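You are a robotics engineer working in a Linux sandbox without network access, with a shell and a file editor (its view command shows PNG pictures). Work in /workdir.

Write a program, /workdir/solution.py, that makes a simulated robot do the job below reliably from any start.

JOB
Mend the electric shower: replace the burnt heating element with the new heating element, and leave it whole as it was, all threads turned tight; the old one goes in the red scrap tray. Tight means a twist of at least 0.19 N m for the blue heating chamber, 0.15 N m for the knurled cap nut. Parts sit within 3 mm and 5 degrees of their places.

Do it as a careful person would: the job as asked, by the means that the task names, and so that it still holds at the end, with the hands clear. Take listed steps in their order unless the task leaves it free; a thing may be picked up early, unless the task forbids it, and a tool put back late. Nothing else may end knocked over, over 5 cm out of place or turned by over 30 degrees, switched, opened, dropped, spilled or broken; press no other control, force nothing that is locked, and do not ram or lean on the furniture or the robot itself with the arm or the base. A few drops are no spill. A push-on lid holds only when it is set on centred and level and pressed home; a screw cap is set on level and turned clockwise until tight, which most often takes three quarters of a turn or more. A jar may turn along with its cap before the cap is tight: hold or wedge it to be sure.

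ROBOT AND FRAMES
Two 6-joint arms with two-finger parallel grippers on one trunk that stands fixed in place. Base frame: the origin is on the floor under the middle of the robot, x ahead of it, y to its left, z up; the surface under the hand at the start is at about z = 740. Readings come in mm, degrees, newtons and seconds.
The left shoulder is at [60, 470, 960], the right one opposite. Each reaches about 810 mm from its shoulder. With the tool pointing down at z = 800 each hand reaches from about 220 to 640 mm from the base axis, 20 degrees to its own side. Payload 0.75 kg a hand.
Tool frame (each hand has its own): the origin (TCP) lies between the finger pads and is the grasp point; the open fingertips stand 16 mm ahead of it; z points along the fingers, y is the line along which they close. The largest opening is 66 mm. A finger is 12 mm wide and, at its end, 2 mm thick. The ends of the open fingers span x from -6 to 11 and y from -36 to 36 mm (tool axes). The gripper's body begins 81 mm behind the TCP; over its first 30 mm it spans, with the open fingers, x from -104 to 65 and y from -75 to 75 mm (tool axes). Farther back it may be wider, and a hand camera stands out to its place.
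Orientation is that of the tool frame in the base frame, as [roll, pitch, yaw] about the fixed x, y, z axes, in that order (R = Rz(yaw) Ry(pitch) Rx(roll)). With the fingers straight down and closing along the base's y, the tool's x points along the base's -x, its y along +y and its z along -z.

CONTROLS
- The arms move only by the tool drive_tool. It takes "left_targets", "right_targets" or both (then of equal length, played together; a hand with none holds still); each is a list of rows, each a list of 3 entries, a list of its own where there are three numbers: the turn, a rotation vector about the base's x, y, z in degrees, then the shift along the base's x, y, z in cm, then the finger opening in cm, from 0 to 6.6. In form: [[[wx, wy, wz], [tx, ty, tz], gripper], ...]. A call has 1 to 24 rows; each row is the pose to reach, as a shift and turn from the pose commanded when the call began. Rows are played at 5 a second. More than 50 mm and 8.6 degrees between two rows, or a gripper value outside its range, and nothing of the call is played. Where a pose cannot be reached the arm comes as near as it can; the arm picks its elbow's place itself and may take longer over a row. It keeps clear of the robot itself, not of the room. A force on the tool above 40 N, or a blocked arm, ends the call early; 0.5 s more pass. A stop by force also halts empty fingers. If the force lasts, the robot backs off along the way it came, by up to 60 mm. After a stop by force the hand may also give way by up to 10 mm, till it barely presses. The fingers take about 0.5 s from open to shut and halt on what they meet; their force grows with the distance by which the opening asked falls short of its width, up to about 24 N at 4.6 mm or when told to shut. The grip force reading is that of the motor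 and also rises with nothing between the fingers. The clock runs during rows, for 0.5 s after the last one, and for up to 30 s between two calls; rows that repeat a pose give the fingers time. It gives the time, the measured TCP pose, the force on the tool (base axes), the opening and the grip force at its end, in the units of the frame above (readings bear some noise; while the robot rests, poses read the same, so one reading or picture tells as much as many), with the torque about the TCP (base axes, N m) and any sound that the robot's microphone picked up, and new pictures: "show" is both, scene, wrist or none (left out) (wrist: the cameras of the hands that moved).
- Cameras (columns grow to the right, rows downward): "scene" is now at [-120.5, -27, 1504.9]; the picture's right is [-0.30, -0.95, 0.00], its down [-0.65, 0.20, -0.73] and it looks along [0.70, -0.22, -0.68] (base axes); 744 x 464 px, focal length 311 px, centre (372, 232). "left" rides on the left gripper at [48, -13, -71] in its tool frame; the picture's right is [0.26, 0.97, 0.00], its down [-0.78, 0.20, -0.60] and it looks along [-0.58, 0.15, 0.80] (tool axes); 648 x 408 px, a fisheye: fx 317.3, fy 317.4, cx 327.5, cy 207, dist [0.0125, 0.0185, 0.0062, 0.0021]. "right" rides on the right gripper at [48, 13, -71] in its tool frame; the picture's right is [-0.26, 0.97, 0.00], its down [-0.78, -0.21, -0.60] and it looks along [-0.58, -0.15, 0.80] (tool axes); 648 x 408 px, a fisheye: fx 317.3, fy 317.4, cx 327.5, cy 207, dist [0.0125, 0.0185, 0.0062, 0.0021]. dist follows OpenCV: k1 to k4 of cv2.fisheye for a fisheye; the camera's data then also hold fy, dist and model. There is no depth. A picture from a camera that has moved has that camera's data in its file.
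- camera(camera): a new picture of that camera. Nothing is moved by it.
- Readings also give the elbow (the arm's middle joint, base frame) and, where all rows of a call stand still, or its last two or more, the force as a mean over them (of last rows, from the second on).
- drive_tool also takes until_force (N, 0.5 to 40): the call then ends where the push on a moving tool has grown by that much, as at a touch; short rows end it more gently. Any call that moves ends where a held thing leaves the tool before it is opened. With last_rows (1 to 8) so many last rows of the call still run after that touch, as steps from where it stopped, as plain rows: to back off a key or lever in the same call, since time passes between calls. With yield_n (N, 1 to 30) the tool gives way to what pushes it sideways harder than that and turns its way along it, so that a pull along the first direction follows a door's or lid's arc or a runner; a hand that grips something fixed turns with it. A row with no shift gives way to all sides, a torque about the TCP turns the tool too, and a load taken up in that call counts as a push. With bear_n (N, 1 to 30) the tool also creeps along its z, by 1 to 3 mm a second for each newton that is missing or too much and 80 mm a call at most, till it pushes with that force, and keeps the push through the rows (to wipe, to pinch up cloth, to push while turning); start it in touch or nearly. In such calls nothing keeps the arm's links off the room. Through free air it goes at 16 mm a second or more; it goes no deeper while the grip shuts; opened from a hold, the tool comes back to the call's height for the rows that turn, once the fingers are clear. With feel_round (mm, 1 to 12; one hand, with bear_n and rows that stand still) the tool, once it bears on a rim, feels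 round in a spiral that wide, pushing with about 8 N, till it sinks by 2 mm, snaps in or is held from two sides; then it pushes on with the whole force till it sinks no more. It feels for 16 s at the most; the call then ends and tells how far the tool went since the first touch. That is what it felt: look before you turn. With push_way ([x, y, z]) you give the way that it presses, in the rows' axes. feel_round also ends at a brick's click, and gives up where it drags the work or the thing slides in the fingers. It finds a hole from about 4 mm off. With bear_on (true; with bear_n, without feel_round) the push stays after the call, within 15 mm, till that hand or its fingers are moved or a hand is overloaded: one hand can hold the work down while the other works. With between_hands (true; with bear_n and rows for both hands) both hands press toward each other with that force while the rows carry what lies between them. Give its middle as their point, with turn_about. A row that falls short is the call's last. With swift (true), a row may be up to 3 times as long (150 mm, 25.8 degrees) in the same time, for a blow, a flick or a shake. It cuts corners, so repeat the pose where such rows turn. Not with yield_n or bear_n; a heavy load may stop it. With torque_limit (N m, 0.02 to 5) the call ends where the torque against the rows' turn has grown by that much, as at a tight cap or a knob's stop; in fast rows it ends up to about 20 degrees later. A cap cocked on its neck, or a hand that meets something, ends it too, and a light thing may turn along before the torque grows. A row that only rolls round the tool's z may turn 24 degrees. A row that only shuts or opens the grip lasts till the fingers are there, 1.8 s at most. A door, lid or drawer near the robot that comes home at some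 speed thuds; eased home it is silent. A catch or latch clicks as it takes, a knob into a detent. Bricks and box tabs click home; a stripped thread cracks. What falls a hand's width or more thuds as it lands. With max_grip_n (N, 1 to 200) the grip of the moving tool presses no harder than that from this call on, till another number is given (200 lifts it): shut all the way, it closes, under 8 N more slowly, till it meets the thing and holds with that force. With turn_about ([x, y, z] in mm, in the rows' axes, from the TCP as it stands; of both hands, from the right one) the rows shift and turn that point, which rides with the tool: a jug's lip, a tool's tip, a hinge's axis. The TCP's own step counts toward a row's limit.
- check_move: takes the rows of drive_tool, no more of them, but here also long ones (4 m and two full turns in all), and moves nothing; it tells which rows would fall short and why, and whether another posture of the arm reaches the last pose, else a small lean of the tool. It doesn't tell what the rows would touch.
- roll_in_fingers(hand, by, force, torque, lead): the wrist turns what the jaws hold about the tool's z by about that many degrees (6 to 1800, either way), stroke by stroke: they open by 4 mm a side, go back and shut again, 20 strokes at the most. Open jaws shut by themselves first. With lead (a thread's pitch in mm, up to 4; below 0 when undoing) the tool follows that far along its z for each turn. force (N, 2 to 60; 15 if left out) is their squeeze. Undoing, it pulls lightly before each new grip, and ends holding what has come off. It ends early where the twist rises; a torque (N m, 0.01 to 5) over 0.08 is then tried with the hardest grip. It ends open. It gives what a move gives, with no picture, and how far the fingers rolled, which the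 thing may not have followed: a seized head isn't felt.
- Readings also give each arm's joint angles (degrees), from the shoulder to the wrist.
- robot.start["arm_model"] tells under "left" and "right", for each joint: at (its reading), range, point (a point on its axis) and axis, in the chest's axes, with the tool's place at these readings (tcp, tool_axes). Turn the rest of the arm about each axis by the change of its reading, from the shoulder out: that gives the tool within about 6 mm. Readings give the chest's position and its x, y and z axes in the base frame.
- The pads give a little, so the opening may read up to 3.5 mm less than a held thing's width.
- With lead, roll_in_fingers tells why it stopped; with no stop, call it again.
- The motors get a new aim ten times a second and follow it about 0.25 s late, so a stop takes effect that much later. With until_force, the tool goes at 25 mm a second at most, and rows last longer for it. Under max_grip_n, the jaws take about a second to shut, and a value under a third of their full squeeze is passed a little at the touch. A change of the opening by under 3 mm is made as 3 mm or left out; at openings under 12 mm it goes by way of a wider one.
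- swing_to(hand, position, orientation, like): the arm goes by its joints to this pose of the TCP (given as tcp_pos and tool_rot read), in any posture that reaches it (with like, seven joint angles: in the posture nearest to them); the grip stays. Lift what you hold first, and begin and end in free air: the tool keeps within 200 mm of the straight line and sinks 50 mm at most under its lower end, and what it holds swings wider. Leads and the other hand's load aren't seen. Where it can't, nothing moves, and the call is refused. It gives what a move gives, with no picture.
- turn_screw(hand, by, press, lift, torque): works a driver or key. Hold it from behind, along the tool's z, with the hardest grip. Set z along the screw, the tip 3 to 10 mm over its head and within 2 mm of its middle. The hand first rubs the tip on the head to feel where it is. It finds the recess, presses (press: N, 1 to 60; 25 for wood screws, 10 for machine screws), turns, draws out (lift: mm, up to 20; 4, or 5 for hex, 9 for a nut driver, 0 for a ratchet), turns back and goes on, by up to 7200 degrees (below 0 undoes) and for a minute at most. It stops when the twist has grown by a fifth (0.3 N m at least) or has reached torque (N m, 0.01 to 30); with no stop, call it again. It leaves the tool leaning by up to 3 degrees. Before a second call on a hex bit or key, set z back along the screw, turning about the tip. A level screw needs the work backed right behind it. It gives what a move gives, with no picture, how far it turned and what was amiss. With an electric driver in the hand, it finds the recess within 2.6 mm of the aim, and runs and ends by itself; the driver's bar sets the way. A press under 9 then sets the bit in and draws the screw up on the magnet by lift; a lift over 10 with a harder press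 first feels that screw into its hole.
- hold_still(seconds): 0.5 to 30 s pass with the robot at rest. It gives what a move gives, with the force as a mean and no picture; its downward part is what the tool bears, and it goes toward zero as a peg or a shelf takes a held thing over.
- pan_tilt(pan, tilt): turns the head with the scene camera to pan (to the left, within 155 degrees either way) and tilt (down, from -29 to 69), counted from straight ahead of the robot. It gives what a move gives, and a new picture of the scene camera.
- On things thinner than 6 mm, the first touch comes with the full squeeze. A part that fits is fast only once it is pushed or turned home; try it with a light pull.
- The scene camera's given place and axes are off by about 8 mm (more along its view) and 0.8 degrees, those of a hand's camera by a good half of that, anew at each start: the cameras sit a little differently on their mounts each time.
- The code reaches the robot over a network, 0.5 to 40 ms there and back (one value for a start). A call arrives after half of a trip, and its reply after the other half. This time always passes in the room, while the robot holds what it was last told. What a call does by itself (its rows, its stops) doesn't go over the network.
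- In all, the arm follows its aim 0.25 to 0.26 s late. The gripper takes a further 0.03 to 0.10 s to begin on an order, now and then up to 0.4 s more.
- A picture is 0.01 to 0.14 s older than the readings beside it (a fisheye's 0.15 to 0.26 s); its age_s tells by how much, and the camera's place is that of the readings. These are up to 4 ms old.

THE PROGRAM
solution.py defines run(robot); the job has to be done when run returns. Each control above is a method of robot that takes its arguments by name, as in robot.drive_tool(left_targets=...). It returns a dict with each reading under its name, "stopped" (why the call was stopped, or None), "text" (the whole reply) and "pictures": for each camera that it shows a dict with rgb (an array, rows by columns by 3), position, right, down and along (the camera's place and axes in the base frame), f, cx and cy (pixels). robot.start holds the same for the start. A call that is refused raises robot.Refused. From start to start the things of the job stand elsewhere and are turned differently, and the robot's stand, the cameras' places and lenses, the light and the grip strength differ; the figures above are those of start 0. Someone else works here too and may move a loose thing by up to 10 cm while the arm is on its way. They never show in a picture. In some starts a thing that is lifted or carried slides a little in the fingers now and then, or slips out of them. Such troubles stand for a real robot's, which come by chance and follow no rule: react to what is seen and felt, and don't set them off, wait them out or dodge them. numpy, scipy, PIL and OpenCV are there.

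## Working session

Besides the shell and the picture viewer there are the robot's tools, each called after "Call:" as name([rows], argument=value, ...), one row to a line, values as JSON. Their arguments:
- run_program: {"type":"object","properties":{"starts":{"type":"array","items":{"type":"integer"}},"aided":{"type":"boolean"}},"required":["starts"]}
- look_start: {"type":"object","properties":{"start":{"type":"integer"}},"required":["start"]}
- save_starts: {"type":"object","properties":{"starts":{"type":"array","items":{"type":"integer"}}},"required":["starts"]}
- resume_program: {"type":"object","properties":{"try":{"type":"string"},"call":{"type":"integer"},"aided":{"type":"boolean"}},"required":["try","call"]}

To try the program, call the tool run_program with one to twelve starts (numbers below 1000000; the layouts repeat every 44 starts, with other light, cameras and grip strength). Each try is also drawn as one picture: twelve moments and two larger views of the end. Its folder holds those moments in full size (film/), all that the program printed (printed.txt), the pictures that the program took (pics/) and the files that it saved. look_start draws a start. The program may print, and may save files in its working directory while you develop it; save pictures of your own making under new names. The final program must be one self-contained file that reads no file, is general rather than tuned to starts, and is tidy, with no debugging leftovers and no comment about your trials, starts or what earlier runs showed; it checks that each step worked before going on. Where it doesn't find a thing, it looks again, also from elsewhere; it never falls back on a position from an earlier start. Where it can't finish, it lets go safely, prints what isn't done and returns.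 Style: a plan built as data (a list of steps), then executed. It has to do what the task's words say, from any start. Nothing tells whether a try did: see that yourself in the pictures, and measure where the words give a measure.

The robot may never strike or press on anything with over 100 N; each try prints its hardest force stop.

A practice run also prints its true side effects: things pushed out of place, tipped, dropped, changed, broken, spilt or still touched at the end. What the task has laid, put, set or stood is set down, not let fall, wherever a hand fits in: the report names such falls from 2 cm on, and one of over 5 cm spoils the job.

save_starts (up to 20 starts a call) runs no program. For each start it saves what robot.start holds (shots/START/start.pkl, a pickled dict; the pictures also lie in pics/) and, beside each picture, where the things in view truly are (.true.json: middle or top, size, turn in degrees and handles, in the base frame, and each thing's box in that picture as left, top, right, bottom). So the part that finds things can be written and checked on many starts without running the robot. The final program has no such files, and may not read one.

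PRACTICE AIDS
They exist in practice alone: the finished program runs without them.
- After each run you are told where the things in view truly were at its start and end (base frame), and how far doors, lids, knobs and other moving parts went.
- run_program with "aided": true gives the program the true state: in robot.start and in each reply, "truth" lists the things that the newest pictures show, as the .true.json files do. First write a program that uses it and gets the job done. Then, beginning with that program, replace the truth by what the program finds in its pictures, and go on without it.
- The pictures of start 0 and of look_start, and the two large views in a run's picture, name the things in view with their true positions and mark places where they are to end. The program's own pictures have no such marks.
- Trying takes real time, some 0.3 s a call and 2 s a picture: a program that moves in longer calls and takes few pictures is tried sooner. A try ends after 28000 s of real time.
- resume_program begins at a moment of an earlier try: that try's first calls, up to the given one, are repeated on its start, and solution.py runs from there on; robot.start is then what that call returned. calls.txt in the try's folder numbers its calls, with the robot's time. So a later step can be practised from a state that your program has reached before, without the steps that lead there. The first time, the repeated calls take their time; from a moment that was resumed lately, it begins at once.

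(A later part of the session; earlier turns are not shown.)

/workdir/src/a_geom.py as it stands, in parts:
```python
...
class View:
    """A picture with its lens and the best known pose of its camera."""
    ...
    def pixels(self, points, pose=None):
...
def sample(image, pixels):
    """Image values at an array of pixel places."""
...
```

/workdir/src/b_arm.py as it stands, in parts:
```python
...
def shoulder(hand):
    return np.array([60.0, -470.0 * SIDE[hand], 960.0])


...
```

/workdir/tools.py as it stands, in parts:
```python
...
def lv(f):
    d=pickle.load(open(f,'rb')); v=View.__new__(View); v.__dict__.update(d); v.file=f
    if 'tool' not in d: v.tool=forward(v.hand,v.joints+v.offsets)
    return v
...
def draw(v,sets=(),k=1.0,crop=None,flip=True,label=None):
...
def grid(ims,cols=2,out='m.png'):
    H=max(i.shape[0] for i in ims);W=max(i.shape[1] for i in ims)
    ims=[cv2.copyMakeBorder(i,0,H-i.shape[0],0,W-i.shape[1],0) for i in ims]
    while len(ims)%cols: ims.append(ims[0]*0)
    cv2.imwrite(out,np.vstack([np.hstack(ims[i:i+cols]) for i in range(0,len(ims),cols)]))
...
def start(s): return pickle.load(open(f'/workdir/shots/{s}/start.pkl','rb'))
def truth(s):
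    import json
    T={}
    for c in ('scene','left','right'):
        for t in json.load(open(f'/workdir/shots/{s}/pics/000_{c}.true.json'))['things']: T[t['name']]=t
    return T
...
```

```bash
cd /workdir && cat e9.py e10.py e11.py e12.py; cat tab.py; python3 - <<'E'
from tools import *
T=truth(4)
for k,v in T.items(): print(v)
print(start(4).keys())
E
```

```text
def run(robot):
    robot=Proxy(robot)
    d=load_state('/workdir/runs/012_start4/state_plate.pkl',robot); a=d['left']; P=d['P']; c=P[:3,3]
    TAG[0]='cham'
    z=836
    G=a.facing(np.r_[c[:2],885],-150); a.move(G); a.settle(G); a.look()
    for i in range(8):
        G=a.facing(np.r_[c[:2],z],-150); a.move(G,step=10); a.settle(G); st(a,'at')
        if i==0: a.look()
        a.grip(0); st(a,'grip'); z0=a.pose[2,3]
        if i==0:
            for j in range(4): roll(a,3); st(a,'  break')
            roll(a,138)
        else: roll(a,150)
        st(a,'half'); tru(a.reply,'chamber'); roll(a,150)
        st(a,'rolled'); tru(a.reply,'chamber'); c0=a.command.copy(); z1=a.pose[2,3]
        a.follow(a.line(raised(a.pose,3),3),free=False); st(a,'pull'); tru(a.reply,'chamber')
        if a.pose[2,3]-z1>1.8 and a.force[2]>-5:
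            a.follow(a.line(raised(a.pose,4),3),free=False); st(a,'pull2'); tru(a.reply,'chamber')
            if a.force[2]>-6: break
        a.play([c0]); a.grip(66); 
        cc=a.command.copy(); a.play([cc+np.r_[0,0,0,0,0,-300*(j+1)/13] for j in range(13)])
        z+=2
    print(SPENT)
    for i in range(5): a.move(raised(a.pose,12),step=6); st(a,'lift')
    a.look(); tru(a.reply,'chamber','element')
    save_state('chamup',robot,[a],P=P)
    put(a,(320,350),z-48)
    TAG[0]='elem'
    for z,r,l in ((900,0,0),(860,0,0),(860,80,0),(860,-80,0),(860,150,0),(860,0,25)):
        a.move(a.facing(np.r_[c[:2],z],r,l)); a.look()
    tru(a.reply,'element','chamber','shower')
    save_state('cham',robot,[a],P=P)
    print(SPENT)
def aim(place, yaw, lean=0.0, flip=False):
    """tool at place; it points down and leans toward yaw; camera side trails (or leads if flip)"""
    return frame(rot_z(yaw) @ rot_y(-lean) @ rot_z(180*flip) @ DOWN, place)
def touch(a, G, depth=8, limit=5):
    for i in range(int(depth/1.5)+1):
        a.follow(a.line(raised(G,-1.5*i),4),free=False); st(a,f'  touch {G[2,3]-1.5*i:.1f}')
        if a.force[2]>limit: break
def run(robot):
    robot=Proxy(robot); print(time.time())
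    d=load_state('/workdir/runs/012_start4/state_plate.pkl',robot); a=d['left']; P=d['P']; c=P[:3,3]
    refresh(a,robot,237); KEPT[0]=30
    off=np.r_[c[:2]-[425,145],0]
    TAG[0]='burnt'
    a.grip(40)
    a.move(aim(np.r_[c[:2],875],0)); G=aim(np.r_[c[:2],831],0); a.move(G,step=10); a.settle(G); st(a,'at'); a.look()
    a.grip(0); st(a,'grip'); a.look()
    for i in range(1,9):
        a.follow(a.line(raised(G,2*i),3),free=False); st(a,f'pull {2*i}'); print(extra(a.reply)); tru(a.reply,'burnt')
    a.move(raised(G,60),step=15); a.look(); tru(a.reply,'burnt')
    a.move(a.facing(np.r_[356,-16,890]+off)); G=a.facing(np.r_[356,-16,795]+off); a.move(G); a.look()
    touch(a,raised(G,-5)); a.grip(40); a.move(raised(a.pose,50),step=15); a.look(); tru(a.reply,'burnt')
    a.move(a.facing(np.r_[356,-16,900]+off)); a.grip(66)
    TAG[0]='pins'
    a.move(aim(np.r_[c[:2],900],0)); a.look()
    for y in (0,-60,-120):
        a.move(aim(np.r_[c[:2],850],y)); a.look()
    a.move(aim(np.r_[c[:2],900],-60))
    TAG[0]='new'
    e=np.r_[314,136,749]+off
    a.move(aim(e+[0,0,150],-104)); a.look()
    a.move(aim(e+[0,0,60],-104)); a.look()
    a.move(aim(e+[0,0,30],-104)); a.look()
    a.move(aim(e+[0,0,100],-104)); a.move(aim(e+[0,0,100],-14)); a.look(); a.move(aim(e+[0,0,100],76)); a.look();  a.move(aim(e+[0,0,40],76)); a.look()
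    tru(a.reply,'new')
    save_state('new',robot,[a],P=P)
    print(SPENT, time.time())
def run(robot):
    robot=Proxy(robot); print(time.time())
    d=load_state('/workdir/runs/014_start4/state_new.pkl',robot); a=d['left']; P=d['P']; c=np.r_[421.8,146.75,0]
    off=np.r_[c[:2]-[425,145],0]
    b=park(robot,'right')
    TAG[0]='ins'
    a.move(raised(a.pose,110)); e=np.r_[371,-3,787]+off; a.move(aim(e+[0,0,100],-52)); a.move(aim(e+[0,0,25],-52)); a.look()
    pick(a,aim(e,-52),40); a.move(raised(a.pose,110),step=20); a.look(); tru(a.reply,'burnt')
    a.move(aim(c+[0,0,890],0)); G=aim(c+[0,0,843],0); a.move(G,step=10); a.settle(G); st(a,'over'); a.look(); tru(a.reply,'burnt')
    touch(a,raised(G,-2),depth=18,limit=14); tru(a.reply,'burnt'); a.look()
    for i in range(1,8):
        a.follow(a.line(raised(G,-12+2.5*i),3),free=False); st(a,f'pull'); 
    G=aim(c+[2,0,843],0); a.move(raised(G,8)); a.move(G); a.settle(G); st(a,'over2'); a.look(); tru(a.reply,'burnt')
    touch(a,raised(G,-2),depth=18,limit=3); tru(a.reply,'burnt')
    a.play([a.command]*3,bear_n=14,feel_round=4); st(a,'felt'); print(extra(a.reply)); tru(a.reply,'burnt')
    a.command=a.joints-MID
    a.play([a.command]); st(a,'after'); a.look(); a.grip(40); st(a,'open'); a.move(raised(a.pose,20),step=8); a.look(); tru(a.reply,'burnt')
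    a.move(aim(c+[0,0,900],0))
    save_state('ins',robot,[a,b],P=P)
    TAG[0]='cham'
    e=np.r_[319.45,350.72,788]; a.move(a.facing(e+[0,0,112],150)); a.grip(66); a.move(a.facing(e+[0,0,55],150)); a.look()
    pick(a,a.facing(e,150),66); a.move(raised(a.pose,115),step=20); a.look(); tru(a.reply,'chamber')
    a.move(a.facing(c+[0,0,900],150)); G=a.facing(c+[0,0,850],150); a.move(G,step=10); a.settle(G); st(a,'over'); a.look(); tru(a.reply,'chamber')
    touch(a,raised(G,-2),depth=16,limit=5); tru(a.reply,'chamber')
    screw(a,c,0,3,5,66,0.42,'chamber')
    a.move(raised(a.pose,50),step=15); a.look(); a.move(a.facing(c+[0,0,930],0))
    save_state('chamon',robot,[a,b],P=P)
    TAG[0]='plate'
    e=np.r_[420.66,329.88,781]; a.move(a.facing(e+[0,0,140],0)); a.move(a.facing(e+[0,0,40],0)); a.look()
    pick(a,a.facing(e,0),60); a.move(raised(a.pose,145),step=20); a.look(); tru(a.reply,'plate')
    a.move(a.facing(c+[0,0,926],0)); G=a.facing(c+[0,0,895],0); a.move(G,step=10); a.settle(G); st(a,'over'); a.look(); tru(a.reply,'plate')
    touch(a,raised(G,-3),depth=36,limit=6,step=3); tru(a.reply,'plate')
    if a.pose[2,3]>868:
        a.play([a.command]*3,bear_n=8,feel_round=4); st(a,'felt'); print(extra(a.reply)); tru(a.reply,'plate'); a.command=a.joints-MID
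    a.grip(60); a.move(raised(a.pose,40),step=15); a.look(); tru(a.reply,'plate')
    save_state('plateon',robot,[a,b],P=P)
    TAG[0]='nut'
    e=np.r_[289.16,259.41,759]; a.move(a.facing(c+[0,0,920],150)); a.move(a.facing(e+[0,0,160],150)); a.move(a.facing(e+[0,0,30],150)); a.look()
    pick(a,a.facing(e,150),52); a.move(raised(a.pose,150),step=25); a.look(); tru(a.reply,'nut')
    a.move(a.facing(c+[0,0,909],150)); G=a.facing(c+[0,0,892],150); a.move(G,step=10); a.settle(G); st(a,'over'); a.look(); tru(a.reply,'nut')
    touch(a,raised(G,-2),depth=12,limit=4); tru(a.reply,'nut')
    save_state('nuton',robot,[a,b],P=P)
    screw(a,c,0,1.5,9,48,0.35,'nut')
    a.move(raised(a.pose,40),step=15); a.look(); tru(a.reply,'nut')
    print(SPENT, time.time())
def scene(robot,a):
    v=View(robot.camera(camera='scene')['pictures']['scene']); v.hand=a.hand; v.joints=a.joints; v.tool=a.pose; v.width=a.width; keep(v,a)
def run(robot):
    robot=Proxy(robot); print(time.time())
    a=Arm(robot,'left'); b=park(robot,'right'); st(b,'parked'); print(b.reply['text'][:1500])
    TAG[0]='grip'
    a.move(aim([260,60,1120],0)); a.take(robot.pan_tilt(pan=5,tilt=40)); print(extra(a.reply), a.reply['t'])
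    for y,l in ((0,0),(-90,0),(-170,0),(-90,50)):
        a.move(aim([260,40,1120],y,l)); a.wait(); scene(robot,a)
    G=a.facing([330,330,900],-150); a.move(G); st(a,'start')
    for step,n in ((60,5),(45,7)):
      for sg in (1,-1):
        try:
            c=a.command.copy(); a.play([c+np.r_[0,0,0,0,0,sg*300*(i+1)/n] for i in range(n)],swift=True); st(a,f'swift {n}')
        except robot.Refused as e: print('refused',e)
    c=a.command.copy()
    for sg in (1,-1):
        c=a.command.copy(); a.play([c+np.r_[0,0,0,0,0,sg*300*(i+1)/13] for i in range(13)]); st(a,f'plain')
    a.grip(0); G=a.facing([330,330,775],0); a.move(raised(G,60)); a.move(G); st(a,'low')
    c=a.command.copy(); r=a.follow(a.line(raised(a.pose,-30),2.5),free=False,until_force=5); st(a,'touch'); print(extra(r))
    a.command=a.joints.copy(); a.play([a.command]); st(a,'still')
    for i in range(3):
        a.follow(a.line(raised(a.pose,8),8),free=False); st(a,'up')
    a.move(raised(a.pose,10)); st(a,'up free'); a.move(raised(a.pose,-15)); a.move(raised(G,-12)); st(a,'low')
    for i in range(12):
        a.play([a.command+np.r_[0,0.3,0,0,-0.3,0]]); st(a,'J2+'); 
        if a.force[2]>24: break
    for i in range(3):
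        a.play([a.command+np.r_[0,0,0.3,0,0,0]]); st(a,'J3+')
    a.move(raised(a.pose,150)); a.grip(66)
    def chk(G):
        p=a.line(G,400); s=gap(forward('left',a.command),forward('left',p[-1])); r=robot.check_move(left_targets=[[s[3:].tolist(),(s[:3]/10).tolist(),6.6]]); print(G[:3,3],r['text'][:200])
    for x in (300,270,250,230,210,190):
        for yaw in (0,-90): 
            try: chk(aim([x,250,760],yaw))
            except Exception as e: print(x,yaw,e)
    print(SPENT, time.time())
import json,pickle,glob
for s in range(44):
    T={}
    for c in ('scene','left','right'):
        for t in json.load(open(f'shots/{s}/pics/000_{c}.true.json'))['things']: T[t['name']]=t
    d=pickle.load(open(f'shots/{s}/start.pkl','rb'))
    def f(n):
        t=T.get(n)
        return '-' if t is None else f"{[int(x) for x in t['centre']]} y{t['yaw']:.0f} t{t['tilt']}"
    print(s,'|',f('grey spray plate'),'|',f('knurled cap nut'),'|',f('new heating element'),'|',f('red scrap tray'),'|',f('leaflet'),'|',d['head pan, tilt'],round(d['pictures']['scene']['f']), [k for k in T if k not in('grey spray plate','knurled cap nut','new heating element','red scrap tray','leaflet','scrap','red grommet','notched timber block','punched steel stud')])
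{'name': 'grey spray plate', 'centre': [425.0, 145.0, 840.0], 'size': [120.0, 120.0, 37.0], 'yaw': -90.0, 'tilt': 0, 'foot_top_z': [821.0, 858.0], 'box': [484, 94, 562, 131]}
{'name': 'new heating element', 'centre': [314.0, 136.0, 749.0], 'size': [28.0, 18.0, 46.0], 'yaw': 166.0, 'tilt': 89, 'foot_top_z': [739.0, 758.0], 'box': [467, 24, 514, 57]}
{'name': 'knurled cap nut', 'centre': [425.0, 145.0, 868.0], 'size': [36.0, 36.0, 19.0], 'yaw': -90.0, 'tilt': 0, 'foot_top_z': [858.0, 877.0]}
{'name': 'scrap', 'top': [356.0, -16.0, 744.0], 'size': [79.0, 114.0], 'yaw': 148.0}
{'name': 'red scrap tray', 'centre': [356.0, -16.0, 752.0], 'size': [85.0, 120.0, 24.0], 'yaw': 148.0, 'tilt': 0, 'foot_top_z': [740.0, 764.0], 'box': [316, 34, 436, 133]}
{'name': 'notched timber block', 'centre': [310.0, -300.0, 765.0], 'size': [108.0, 46.0, 50.0], 'yaw': -86.0, 'tilt': 0, 'foot_top_z': [740.0, 790.0], 'box': [108, 61, 205, 132]}
{'name': 'red grommet', 'centre': [480.0, -260.0, 749.0], 'size': [34.0, 34.0, 18.0], 'yaw': -90.0, 'tilt': 0, 'foot_top_z': [740.0, 758.0]}
dict_keys(['stopped', 'text', 't', 'left_tcp_pos', 'left_tool_rot', 'left_force', 'left_ft_torque', 'left_grip_width', 'left_finger_force', 'left_joint angles', 'left_elbow', 'right_tcp_pos', 'right_tool_rot', 'right_force', 'right_ft_torque', 'right_grip_width', 'right_finger_force', 'right_joint angles', 'right_elbow', 'chest position', 'chest axes', 'head pan, tilt', 'pictures', 'arm_model'])
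```

```bash
cd /workdir && python3 - <<'E'
from tools import *
ims=[]
for s in (0,4,6,7,33,39):
    v=View(start(s)['pictures']['scene']); ims.append(cv2.putText(v.rgb[:,:,::-1].copy(),str(s),(5,20),0,0.7,(0,255,255),2))
grid(ims,2)
E
```

```text
(no output)
```

View /workdir/m.png

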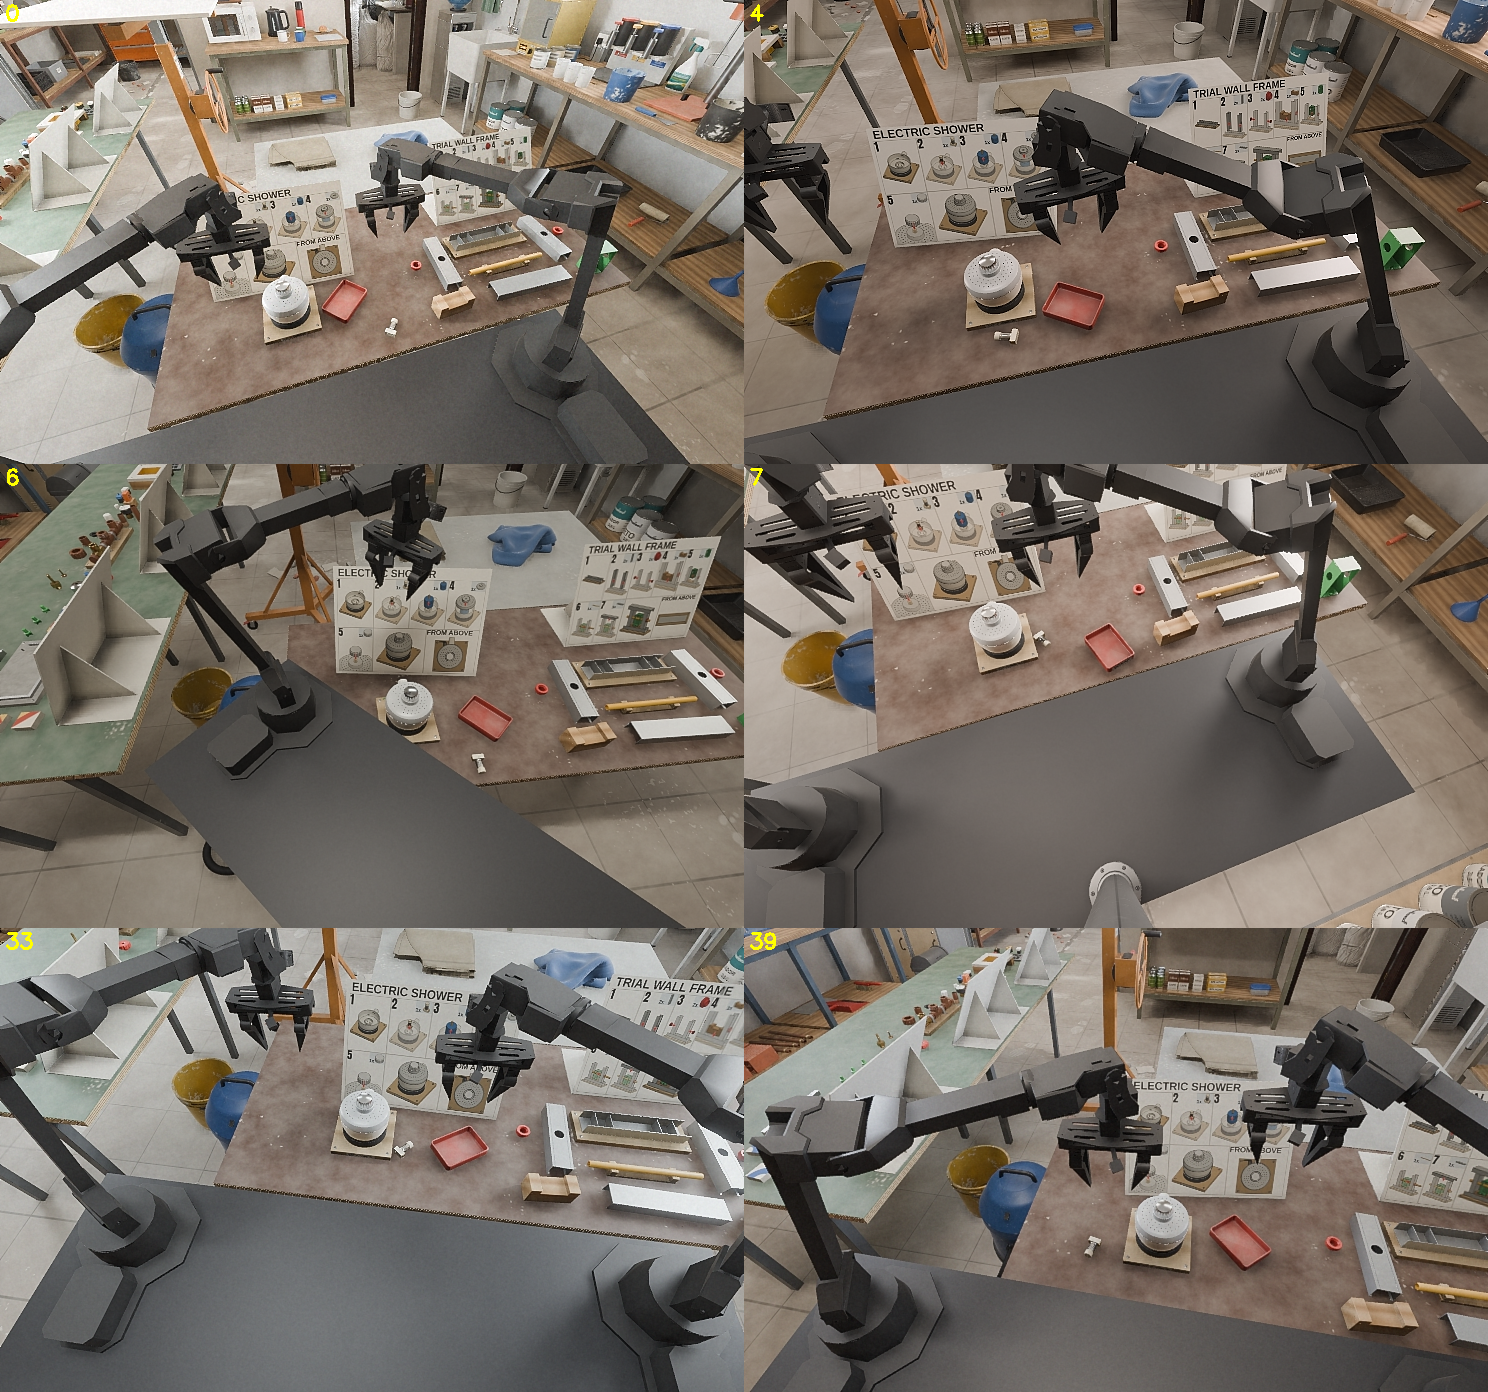

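```bash
cd /workdir && python3 - <<'E'
from tools import *
for s in range(44):
    T=truth(s); d=start(s)
    def f(n):
        t=T.get(n)
        return '-' if t is None else f"{[int(x) for x in t['centre'][:2]]} y{t['yaw']:.0f}"
    sc=d['pictures']['scene']
    e=T.get('new heating element'); tr=T.get('red scrap tray')
    dd=lambda t,h: int(norm(np.array(t['centre'][:2])-shoulder(h)[:2])) if t else 0
    print(s,'|S',f('grey spray plate'),'|E',f('new heating element'),dd(e,'left'),dd(e,'right'),'|T',f('red scrap tray'),dd(tr,'left'),dd(tr,'right'),'|L',f('leaflet'),'|',d['head pan, tilt'],round(sc['f']),np.round(sc['position']))
E
```

```text
0 |S [425, 45] y-90 |E [297, -214] y53 723 348 |T [417, -110] y44 681 507 |L [616, 43] y-93 | [-17.3, 43.0] 311 [-120.  -27. 1505.]
1 |S [425, 45] y-90 |E [270, 22] y-171 494 534 |T [354, -153] y-36 688 432 |L - | [-10.6, 51.7] 303 [-126.  -15. 1492.]
2 |S [475, 195] y-90 |E [409, 80] y-47 523 651 |T [391, -78] y-67 640 513 |L - | [-0.4, 59.0] 376 [-134.   -0. 1482.]
3 |S [475, 95] y-90 |E [379, -27] y-177 590 545 |T [482, -68] y-105 683 582 |L - | [21.3, 61.0] 302 [-141.   26. 1479.]
4 |S [425, 145] y-90 |E [314, 136] y166 419 657 |T [356, -16] y148 569 541 |L - | [-12.0, 46.3] 384 [-122.  -18. 1500.]
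5 |S [425, 45] y-90 |E [314, 60] y-102 482 587 |T [371, -178] y-37 718 426 |L [604, -72] y-88 | [-15.7, 48.3] 302 [-125.  -23. 1497.]
6 |S [269, 262] y-45 |E [275, 45] y-46 476 558 |T [402, 97] y-3 506 662 |L [476, 413] y-53 | [39.0, 53.6] 320 [-145.   50. 1489.]
7 |S [425, 95] y-90 |E [399, -5] y-67 583 575 |T [318, -164] y-75 684 400 |L - | [-18.9, 64.2] 332 [-144.  -22. 1474.]
8 |S [475, 95] y-90 |E [391, -10] y-145 583 566 |T [471, -122] y164 720 538 |L - | [-0.7, 42.7] 379 [-116.   -1. 1505.]
9 |S [425, 45] y-90 |E [559, -58] y16 726 647 |T [368, -206] y-64 742 405 |L [713, -39] y-86 | [7.8, 50.1] 323 [-124.   11. 1494.]
10 |S [425, 45] y-90 |E [281, -100] y-26 611 430 |T [491, -95] y-88 710 571 |L - | [3.5, 45.9] 282 [-119.    5. 1500.]
11 |S [425, 45] y-90 |E [278, -11] y101 528 508 |T [362, -141] y-18 681 446 |L [667, 67] y-75 | [10.6, 57.2] 301 [-133.   14. 1484.]
12 |S [475, 95] y-90 |E [316, -132] y-36 654 424 |T [453, -104] y27 695 537 |L - | [-19.7, 45.7] 290 [-124.  -30. 1501.]
13 |S [375, -5] y-90 |E [262, 45] y-21 470 553 |T [316, -173] y-156 692 392 |L [604, -2] y-82 | [-0.2, 61.0] 332 [-136.   -0. 1479.]
14 |S [475, 95] y-90 |E [481, -40] y-152 661 601 |T [395, -210] y102 758 424 |L - | [-14.8, 53.4] 281 [-130.  -20. 1489.]
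15 |S [425, 145] y-90 |E [336, 0] y-16 545 545 |T [445, -148] y-91 728 501 |L [660, 193] y-108 | [3.1, 46.3] 354 [-120.    5. 1500.]
16 |S [425, 45] y-90 |E [317, 1] y-168 534 536 |T [386, -120] y93 674 478 |L [613, 116] y-93 | [16.6, 45.4] 355 [-122.   25. 1501.]
17 |S [375, -5] y-90 |E [294, -129] y-66 643 413 |T [353, -262] y-1 788 359 |L [620, 30] y-81 | [2.4, 61.0] 309 [-136.    3. 1479.]
18 |S [475, 145] y-90 |E [375, -28] y-51 589 542 |T [547, -136] y-81 777 590 |L [749, 204] y-88 | [9.4, 41.2] 303 [-116.   15. 1508.]
19 |S [425, 45] y-90 |E [407, -268] y46 815 401 |T [417, -132] y93 699 491 |L [642, 133] y-97 | [-4.5, 40.8] 355 [-115.   -7. 1508.]
20 |S [425, 45] y-90 |E [267, -108] y150 613 417 |T [372, -145] y24 689 450 |L [676, 116] y-93 | [13.0, 53.6] 360 [-129.   18. 1489.]
21 |S [475, 95] y-90 |E [377, -194] y12 735 420 |T [473, -81] y-52 688 567 |L - | [3.8, 47.5] 318 [-121.    6. 1498.]
22 |S [425, 95] y-90 |E [386, -59] y34 621 524 |T [366, -202] y-173 738 406 |L [636, 185] y-94 | [-14.9, 59.9] 371 [-137.  -19. 1481.]
23 |S [475, 95] y-90 |E [352, -72] y114 615 493 |T [493, -62] y-105 685 594 |L [708, 43] y-83 | [-1.3, 47.4] 314 [-121.   -2. 1498.]
24 |S [475, 95] y-90 |E [370, -4] y95 566 559 |T [479, -101] y117 708 558 |L [725, 64] y-102 | [-3.5, 50.0] 351 [-124.   -5. 1494.]
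25 |S [425, 145] y-90 |E [436, 13] y174 591 612 |T [369, -136] y-61 680 455 |L [617, 165] y-95 | [-17.9, 60.8] 324 [-140.  -22. 1480.]
26 |S [425, 45] y-90 |E [291, -74] y-52 591 458 |T [433, -125] y5 702 508 |L [644, 131] y-103 | [-0.1, 64.2] 316 [-141.   -0. 1475.]
27 |S [425, 45] y-90 |E [300, 85] y-164 453 604 |T [365, -137] y-148 679 451 |L - | [-11.4, 57.4] 283 [-133.  -15. 1484.]
28 |S [525, 145] y-90 |E [370, -97] y77 646 485 |T [484, -56] y136 675 592 |L [703, 182] y-90 | [24.3, 43.8] 359 [-125.   37. 1504.]
29 |S [525, 195] y-90 |E [390, 141] y158 465 694 |T [533, 14] y105 657 676 |L - | [27.9, 60.2] 310 [-144.   34. 1480.]
30 |S [425, 45] y-90 |E [335, -60] y91 597 493 |T [417, -160] y-91 724 472 |L [647, -78] y-85 | [12.6, 60.1] 315 [-137.   16. 1480.]
31 |S [525, 145] y-90 |E [383, 59] y-2 522 619 |T [507, -42] y31 679 618 |L - | [24.3, 59.3] 318 [-141.   30. 1481.]
32 |S [425, 45] y-90 |E [298, -69] y-152 589 466 |T [372, -193] y-146 732 417 |L [616, -44] y-95 | [-2.5, 63.0] 319 [-139.   -3. 1477.]
33 |S [425, 95] y-90 |E [385, -10] y48 579 563 |T [404, -145] y34 704 473 |L [615, -37] y-91 | [7.8, 57.2] 360 [-132.   10. 1484.]
34 |S [475, 95] y-90 |E [525, -98] y-84 734 595 |T [387, -87] y162 645 503 |L [678, 37] y-87 | [19.0, 47.8] 298 [-126.   28. 1497.]
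35 |S [525, 145] y-90 |E [403, 85] y-84 515 652 |T [515, -38] y23 681 627 |L - | [16.6, 45.1] 303 [-122.   25. 1501.]
36 |S [525, 145] y-90 |E [392, 99] y-44 497 658 |T [469, -20] y100 638 608 |L - | [22.4, 55.1] 378 [-135.   30. 1487.]
37 |S [425, 45] y-90 |E [296, 35] y-48 494 557 |T [390, -108] y-76 665 489 |L [678, 102] y-102 | [17.8, 47.6] 362 [-125.   26. 1498.]
38 |S [475, 195] y-90 |E [436, 67] y-161 551 655 |T [401, -35] y-103 609 552 |L [672, 174] y-96 | [0.9, 43.1] 317 [-117.    1. 1505.]
39 |S [375, -5] y-90 |E [324, 147] y-102 417 671 |T [397, -192] y131 742 436 |L [622, -99] y-82 | [9.9, 45.1] 368 [-120.   15. 1502.]
40 |S [425, 95] y-90 |E [403, -72] y71 641 525 |T [297, 50] y-2 482 571 |L [661, 15] y-99 | [13.7, 53.1] 282 [-129.   19. 1490.]
41 |S [425, 145] y-90 |E [361, 52] y94 515 602 |T [344, -93] y-25 630 472 |L [631, 47] y-97 | [17.6, 54.5] 357 [-132.   24. 1488.]
42 |S [475, 145] y-90 |E [400, 49] y113 541 620 |T [522, -89] y-109 725 598 |L - | [26.1, 62.2] 302 [-145.   30. 1478.]
43 |S [475, 95] y-90 |E [437, -32] y48 627 577 |T [455, -164] y-49 746 499 |L [702, 189] y-88 | [-20.5, 39.1] 297 [-119.  -33. 1511.]
```

```bash
cd /workdir && ls runs/01[2-5]_start4/*.pkl | xargs -n1 basename | tr '\n' ' '; python3 - <<'E'
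from tools import *
import glob
fs=sorted(glob.glob('runs/014_start4/v*new*.pkl'))[:3]+sorted(glob.glob('runs/014_start4/v*burnt*.pkl'))[1:5:3]+sorted(glob.glob('runs/015_start4/v*nut*.pkl'))[:1]
grid([draw(lv(f)) for f in fs],2)
E
```

```text
state_cal.pkl state_nut.pkl state_plate.pkl v001_.pkl v002_.pkl v003_.pkl v004_.pkl v005_.pkl v006_.pkl v007_.pkl v008_nut.pkl v009_nut.pkl v010_nut.pkl v011_plate.pkl v012_plate.pkl v013_plate.pkl v014_plate.pkl v015_cham.pkl v016_cham.pkl v017_cham.pkl v018_cham.pkl v019_cham.pkl state_chamup.pkl v020_cham.pkl v021_cham.pkl v022_cham.pkl v023_cham.pkl v024_cham.pkl v025_elem.pkl v026_elem.pkl v027_elem.pkl v028_elem.pkl state_new.pkl v031_burnt.pkl v032_burnt.pkl v033_burnt.pkl v034_burnt.pkl v035_burnt.pkl v036_pins.pkl v037_pins.pkl v038_pins.pkl v039_pins.pkl v040_new.pkl v041_new.pkl v042_new.pkl v043_new.pkl v044_new.pkl v045_new.pkl state_chamon.pkl state_ins.pkl state_nuton.pkl state_plateon.pkl v046_ins.pkl v047_ins.pkl v048_ins.pkl v049_ins.pkl v050_ins.pkl v051_ins.pkl v052_ins.pkl v053_cham.pkl v054_cham.pkl v055_cham.pkl v056_cham.pkl v057_plate.pkl v058_plate.pkl v059_plate.pkl v060_plate.pkl v061_nut.pkl v062_nut.pkl v063_nut.pkl v064_nut.pkl 
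```

View /workdir/m.png

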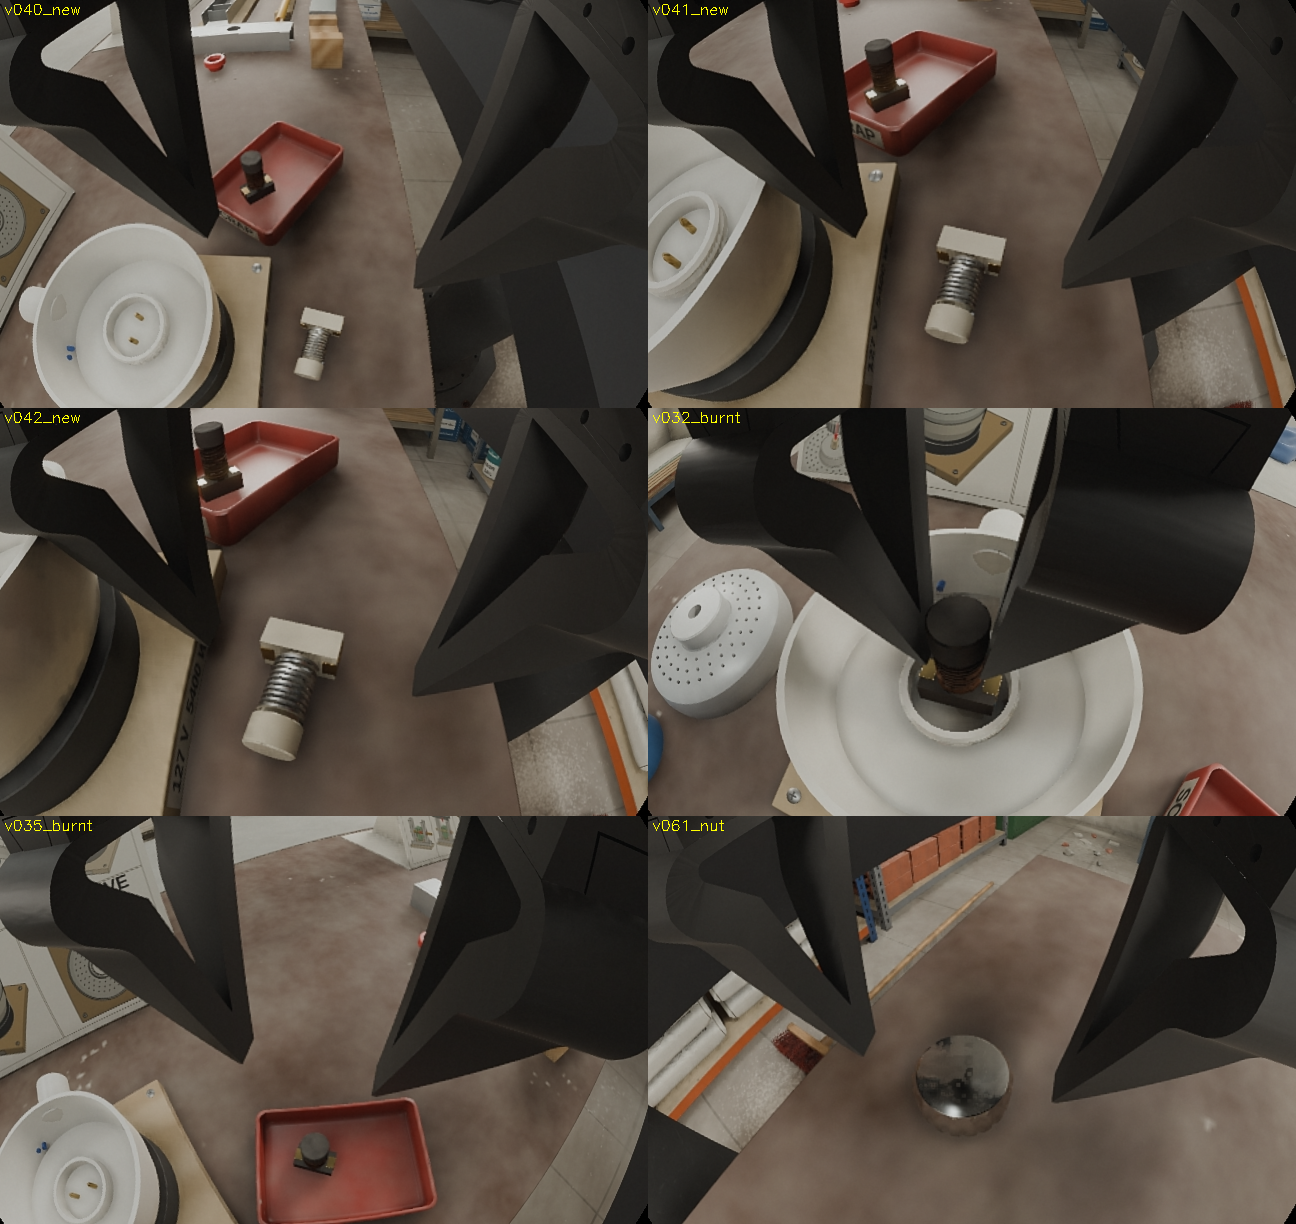

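```bash
cd /workdir && cat > b1.py <<'E'
from tools import *
ims=[]
for s in (0,3,6,12,20,29):
    v=View(start(s)['pictures']['scene'])
    X=np.stack(np.meshgrid(np.arange(800,150,-2.),np.arange(650,-450,-2.),[740],indexing='ij'),-1)[:,:,0]
    uv=v.pixels(X); t=sample(np.log(cv2.GaussianBlur(v.rgb.astype(np.float32),(0,0),0.7)+4),uv)
    c=truth(s)['grey spray plate']['centre']; d=norm(X[...,:2]-c[:2],axis=-1)
    ref=np.median(t[(d>110)&(d<200)&(X[...,0]<c[0]+60)&(X[...,0]>270)],0); print(s,np.exp(ref))
    t=t-ref; a=t[...,0]-t[...,1]; b=t[...,1]-t[...,2]; l=t.mean(-1)
    vis=np.stack([128+b*600,128+l*120,128+a*600],-1).clip(0,255).astype(np.uint8)
    ims+=[sample(v.rgb,uv)[:,:,::-1].copy(),vis]
grid(ims,4)
E
python3 b1.py
```

```text
0 [152.11 127.13 111.54]
3 [136.97 120.8  111.41]
6 [117.04  97.26  84.1 ]
12 [127.54 102.02  85.13]
20 [138.09 114.   104.73]
29 [139.07 118.74 109.67]
```

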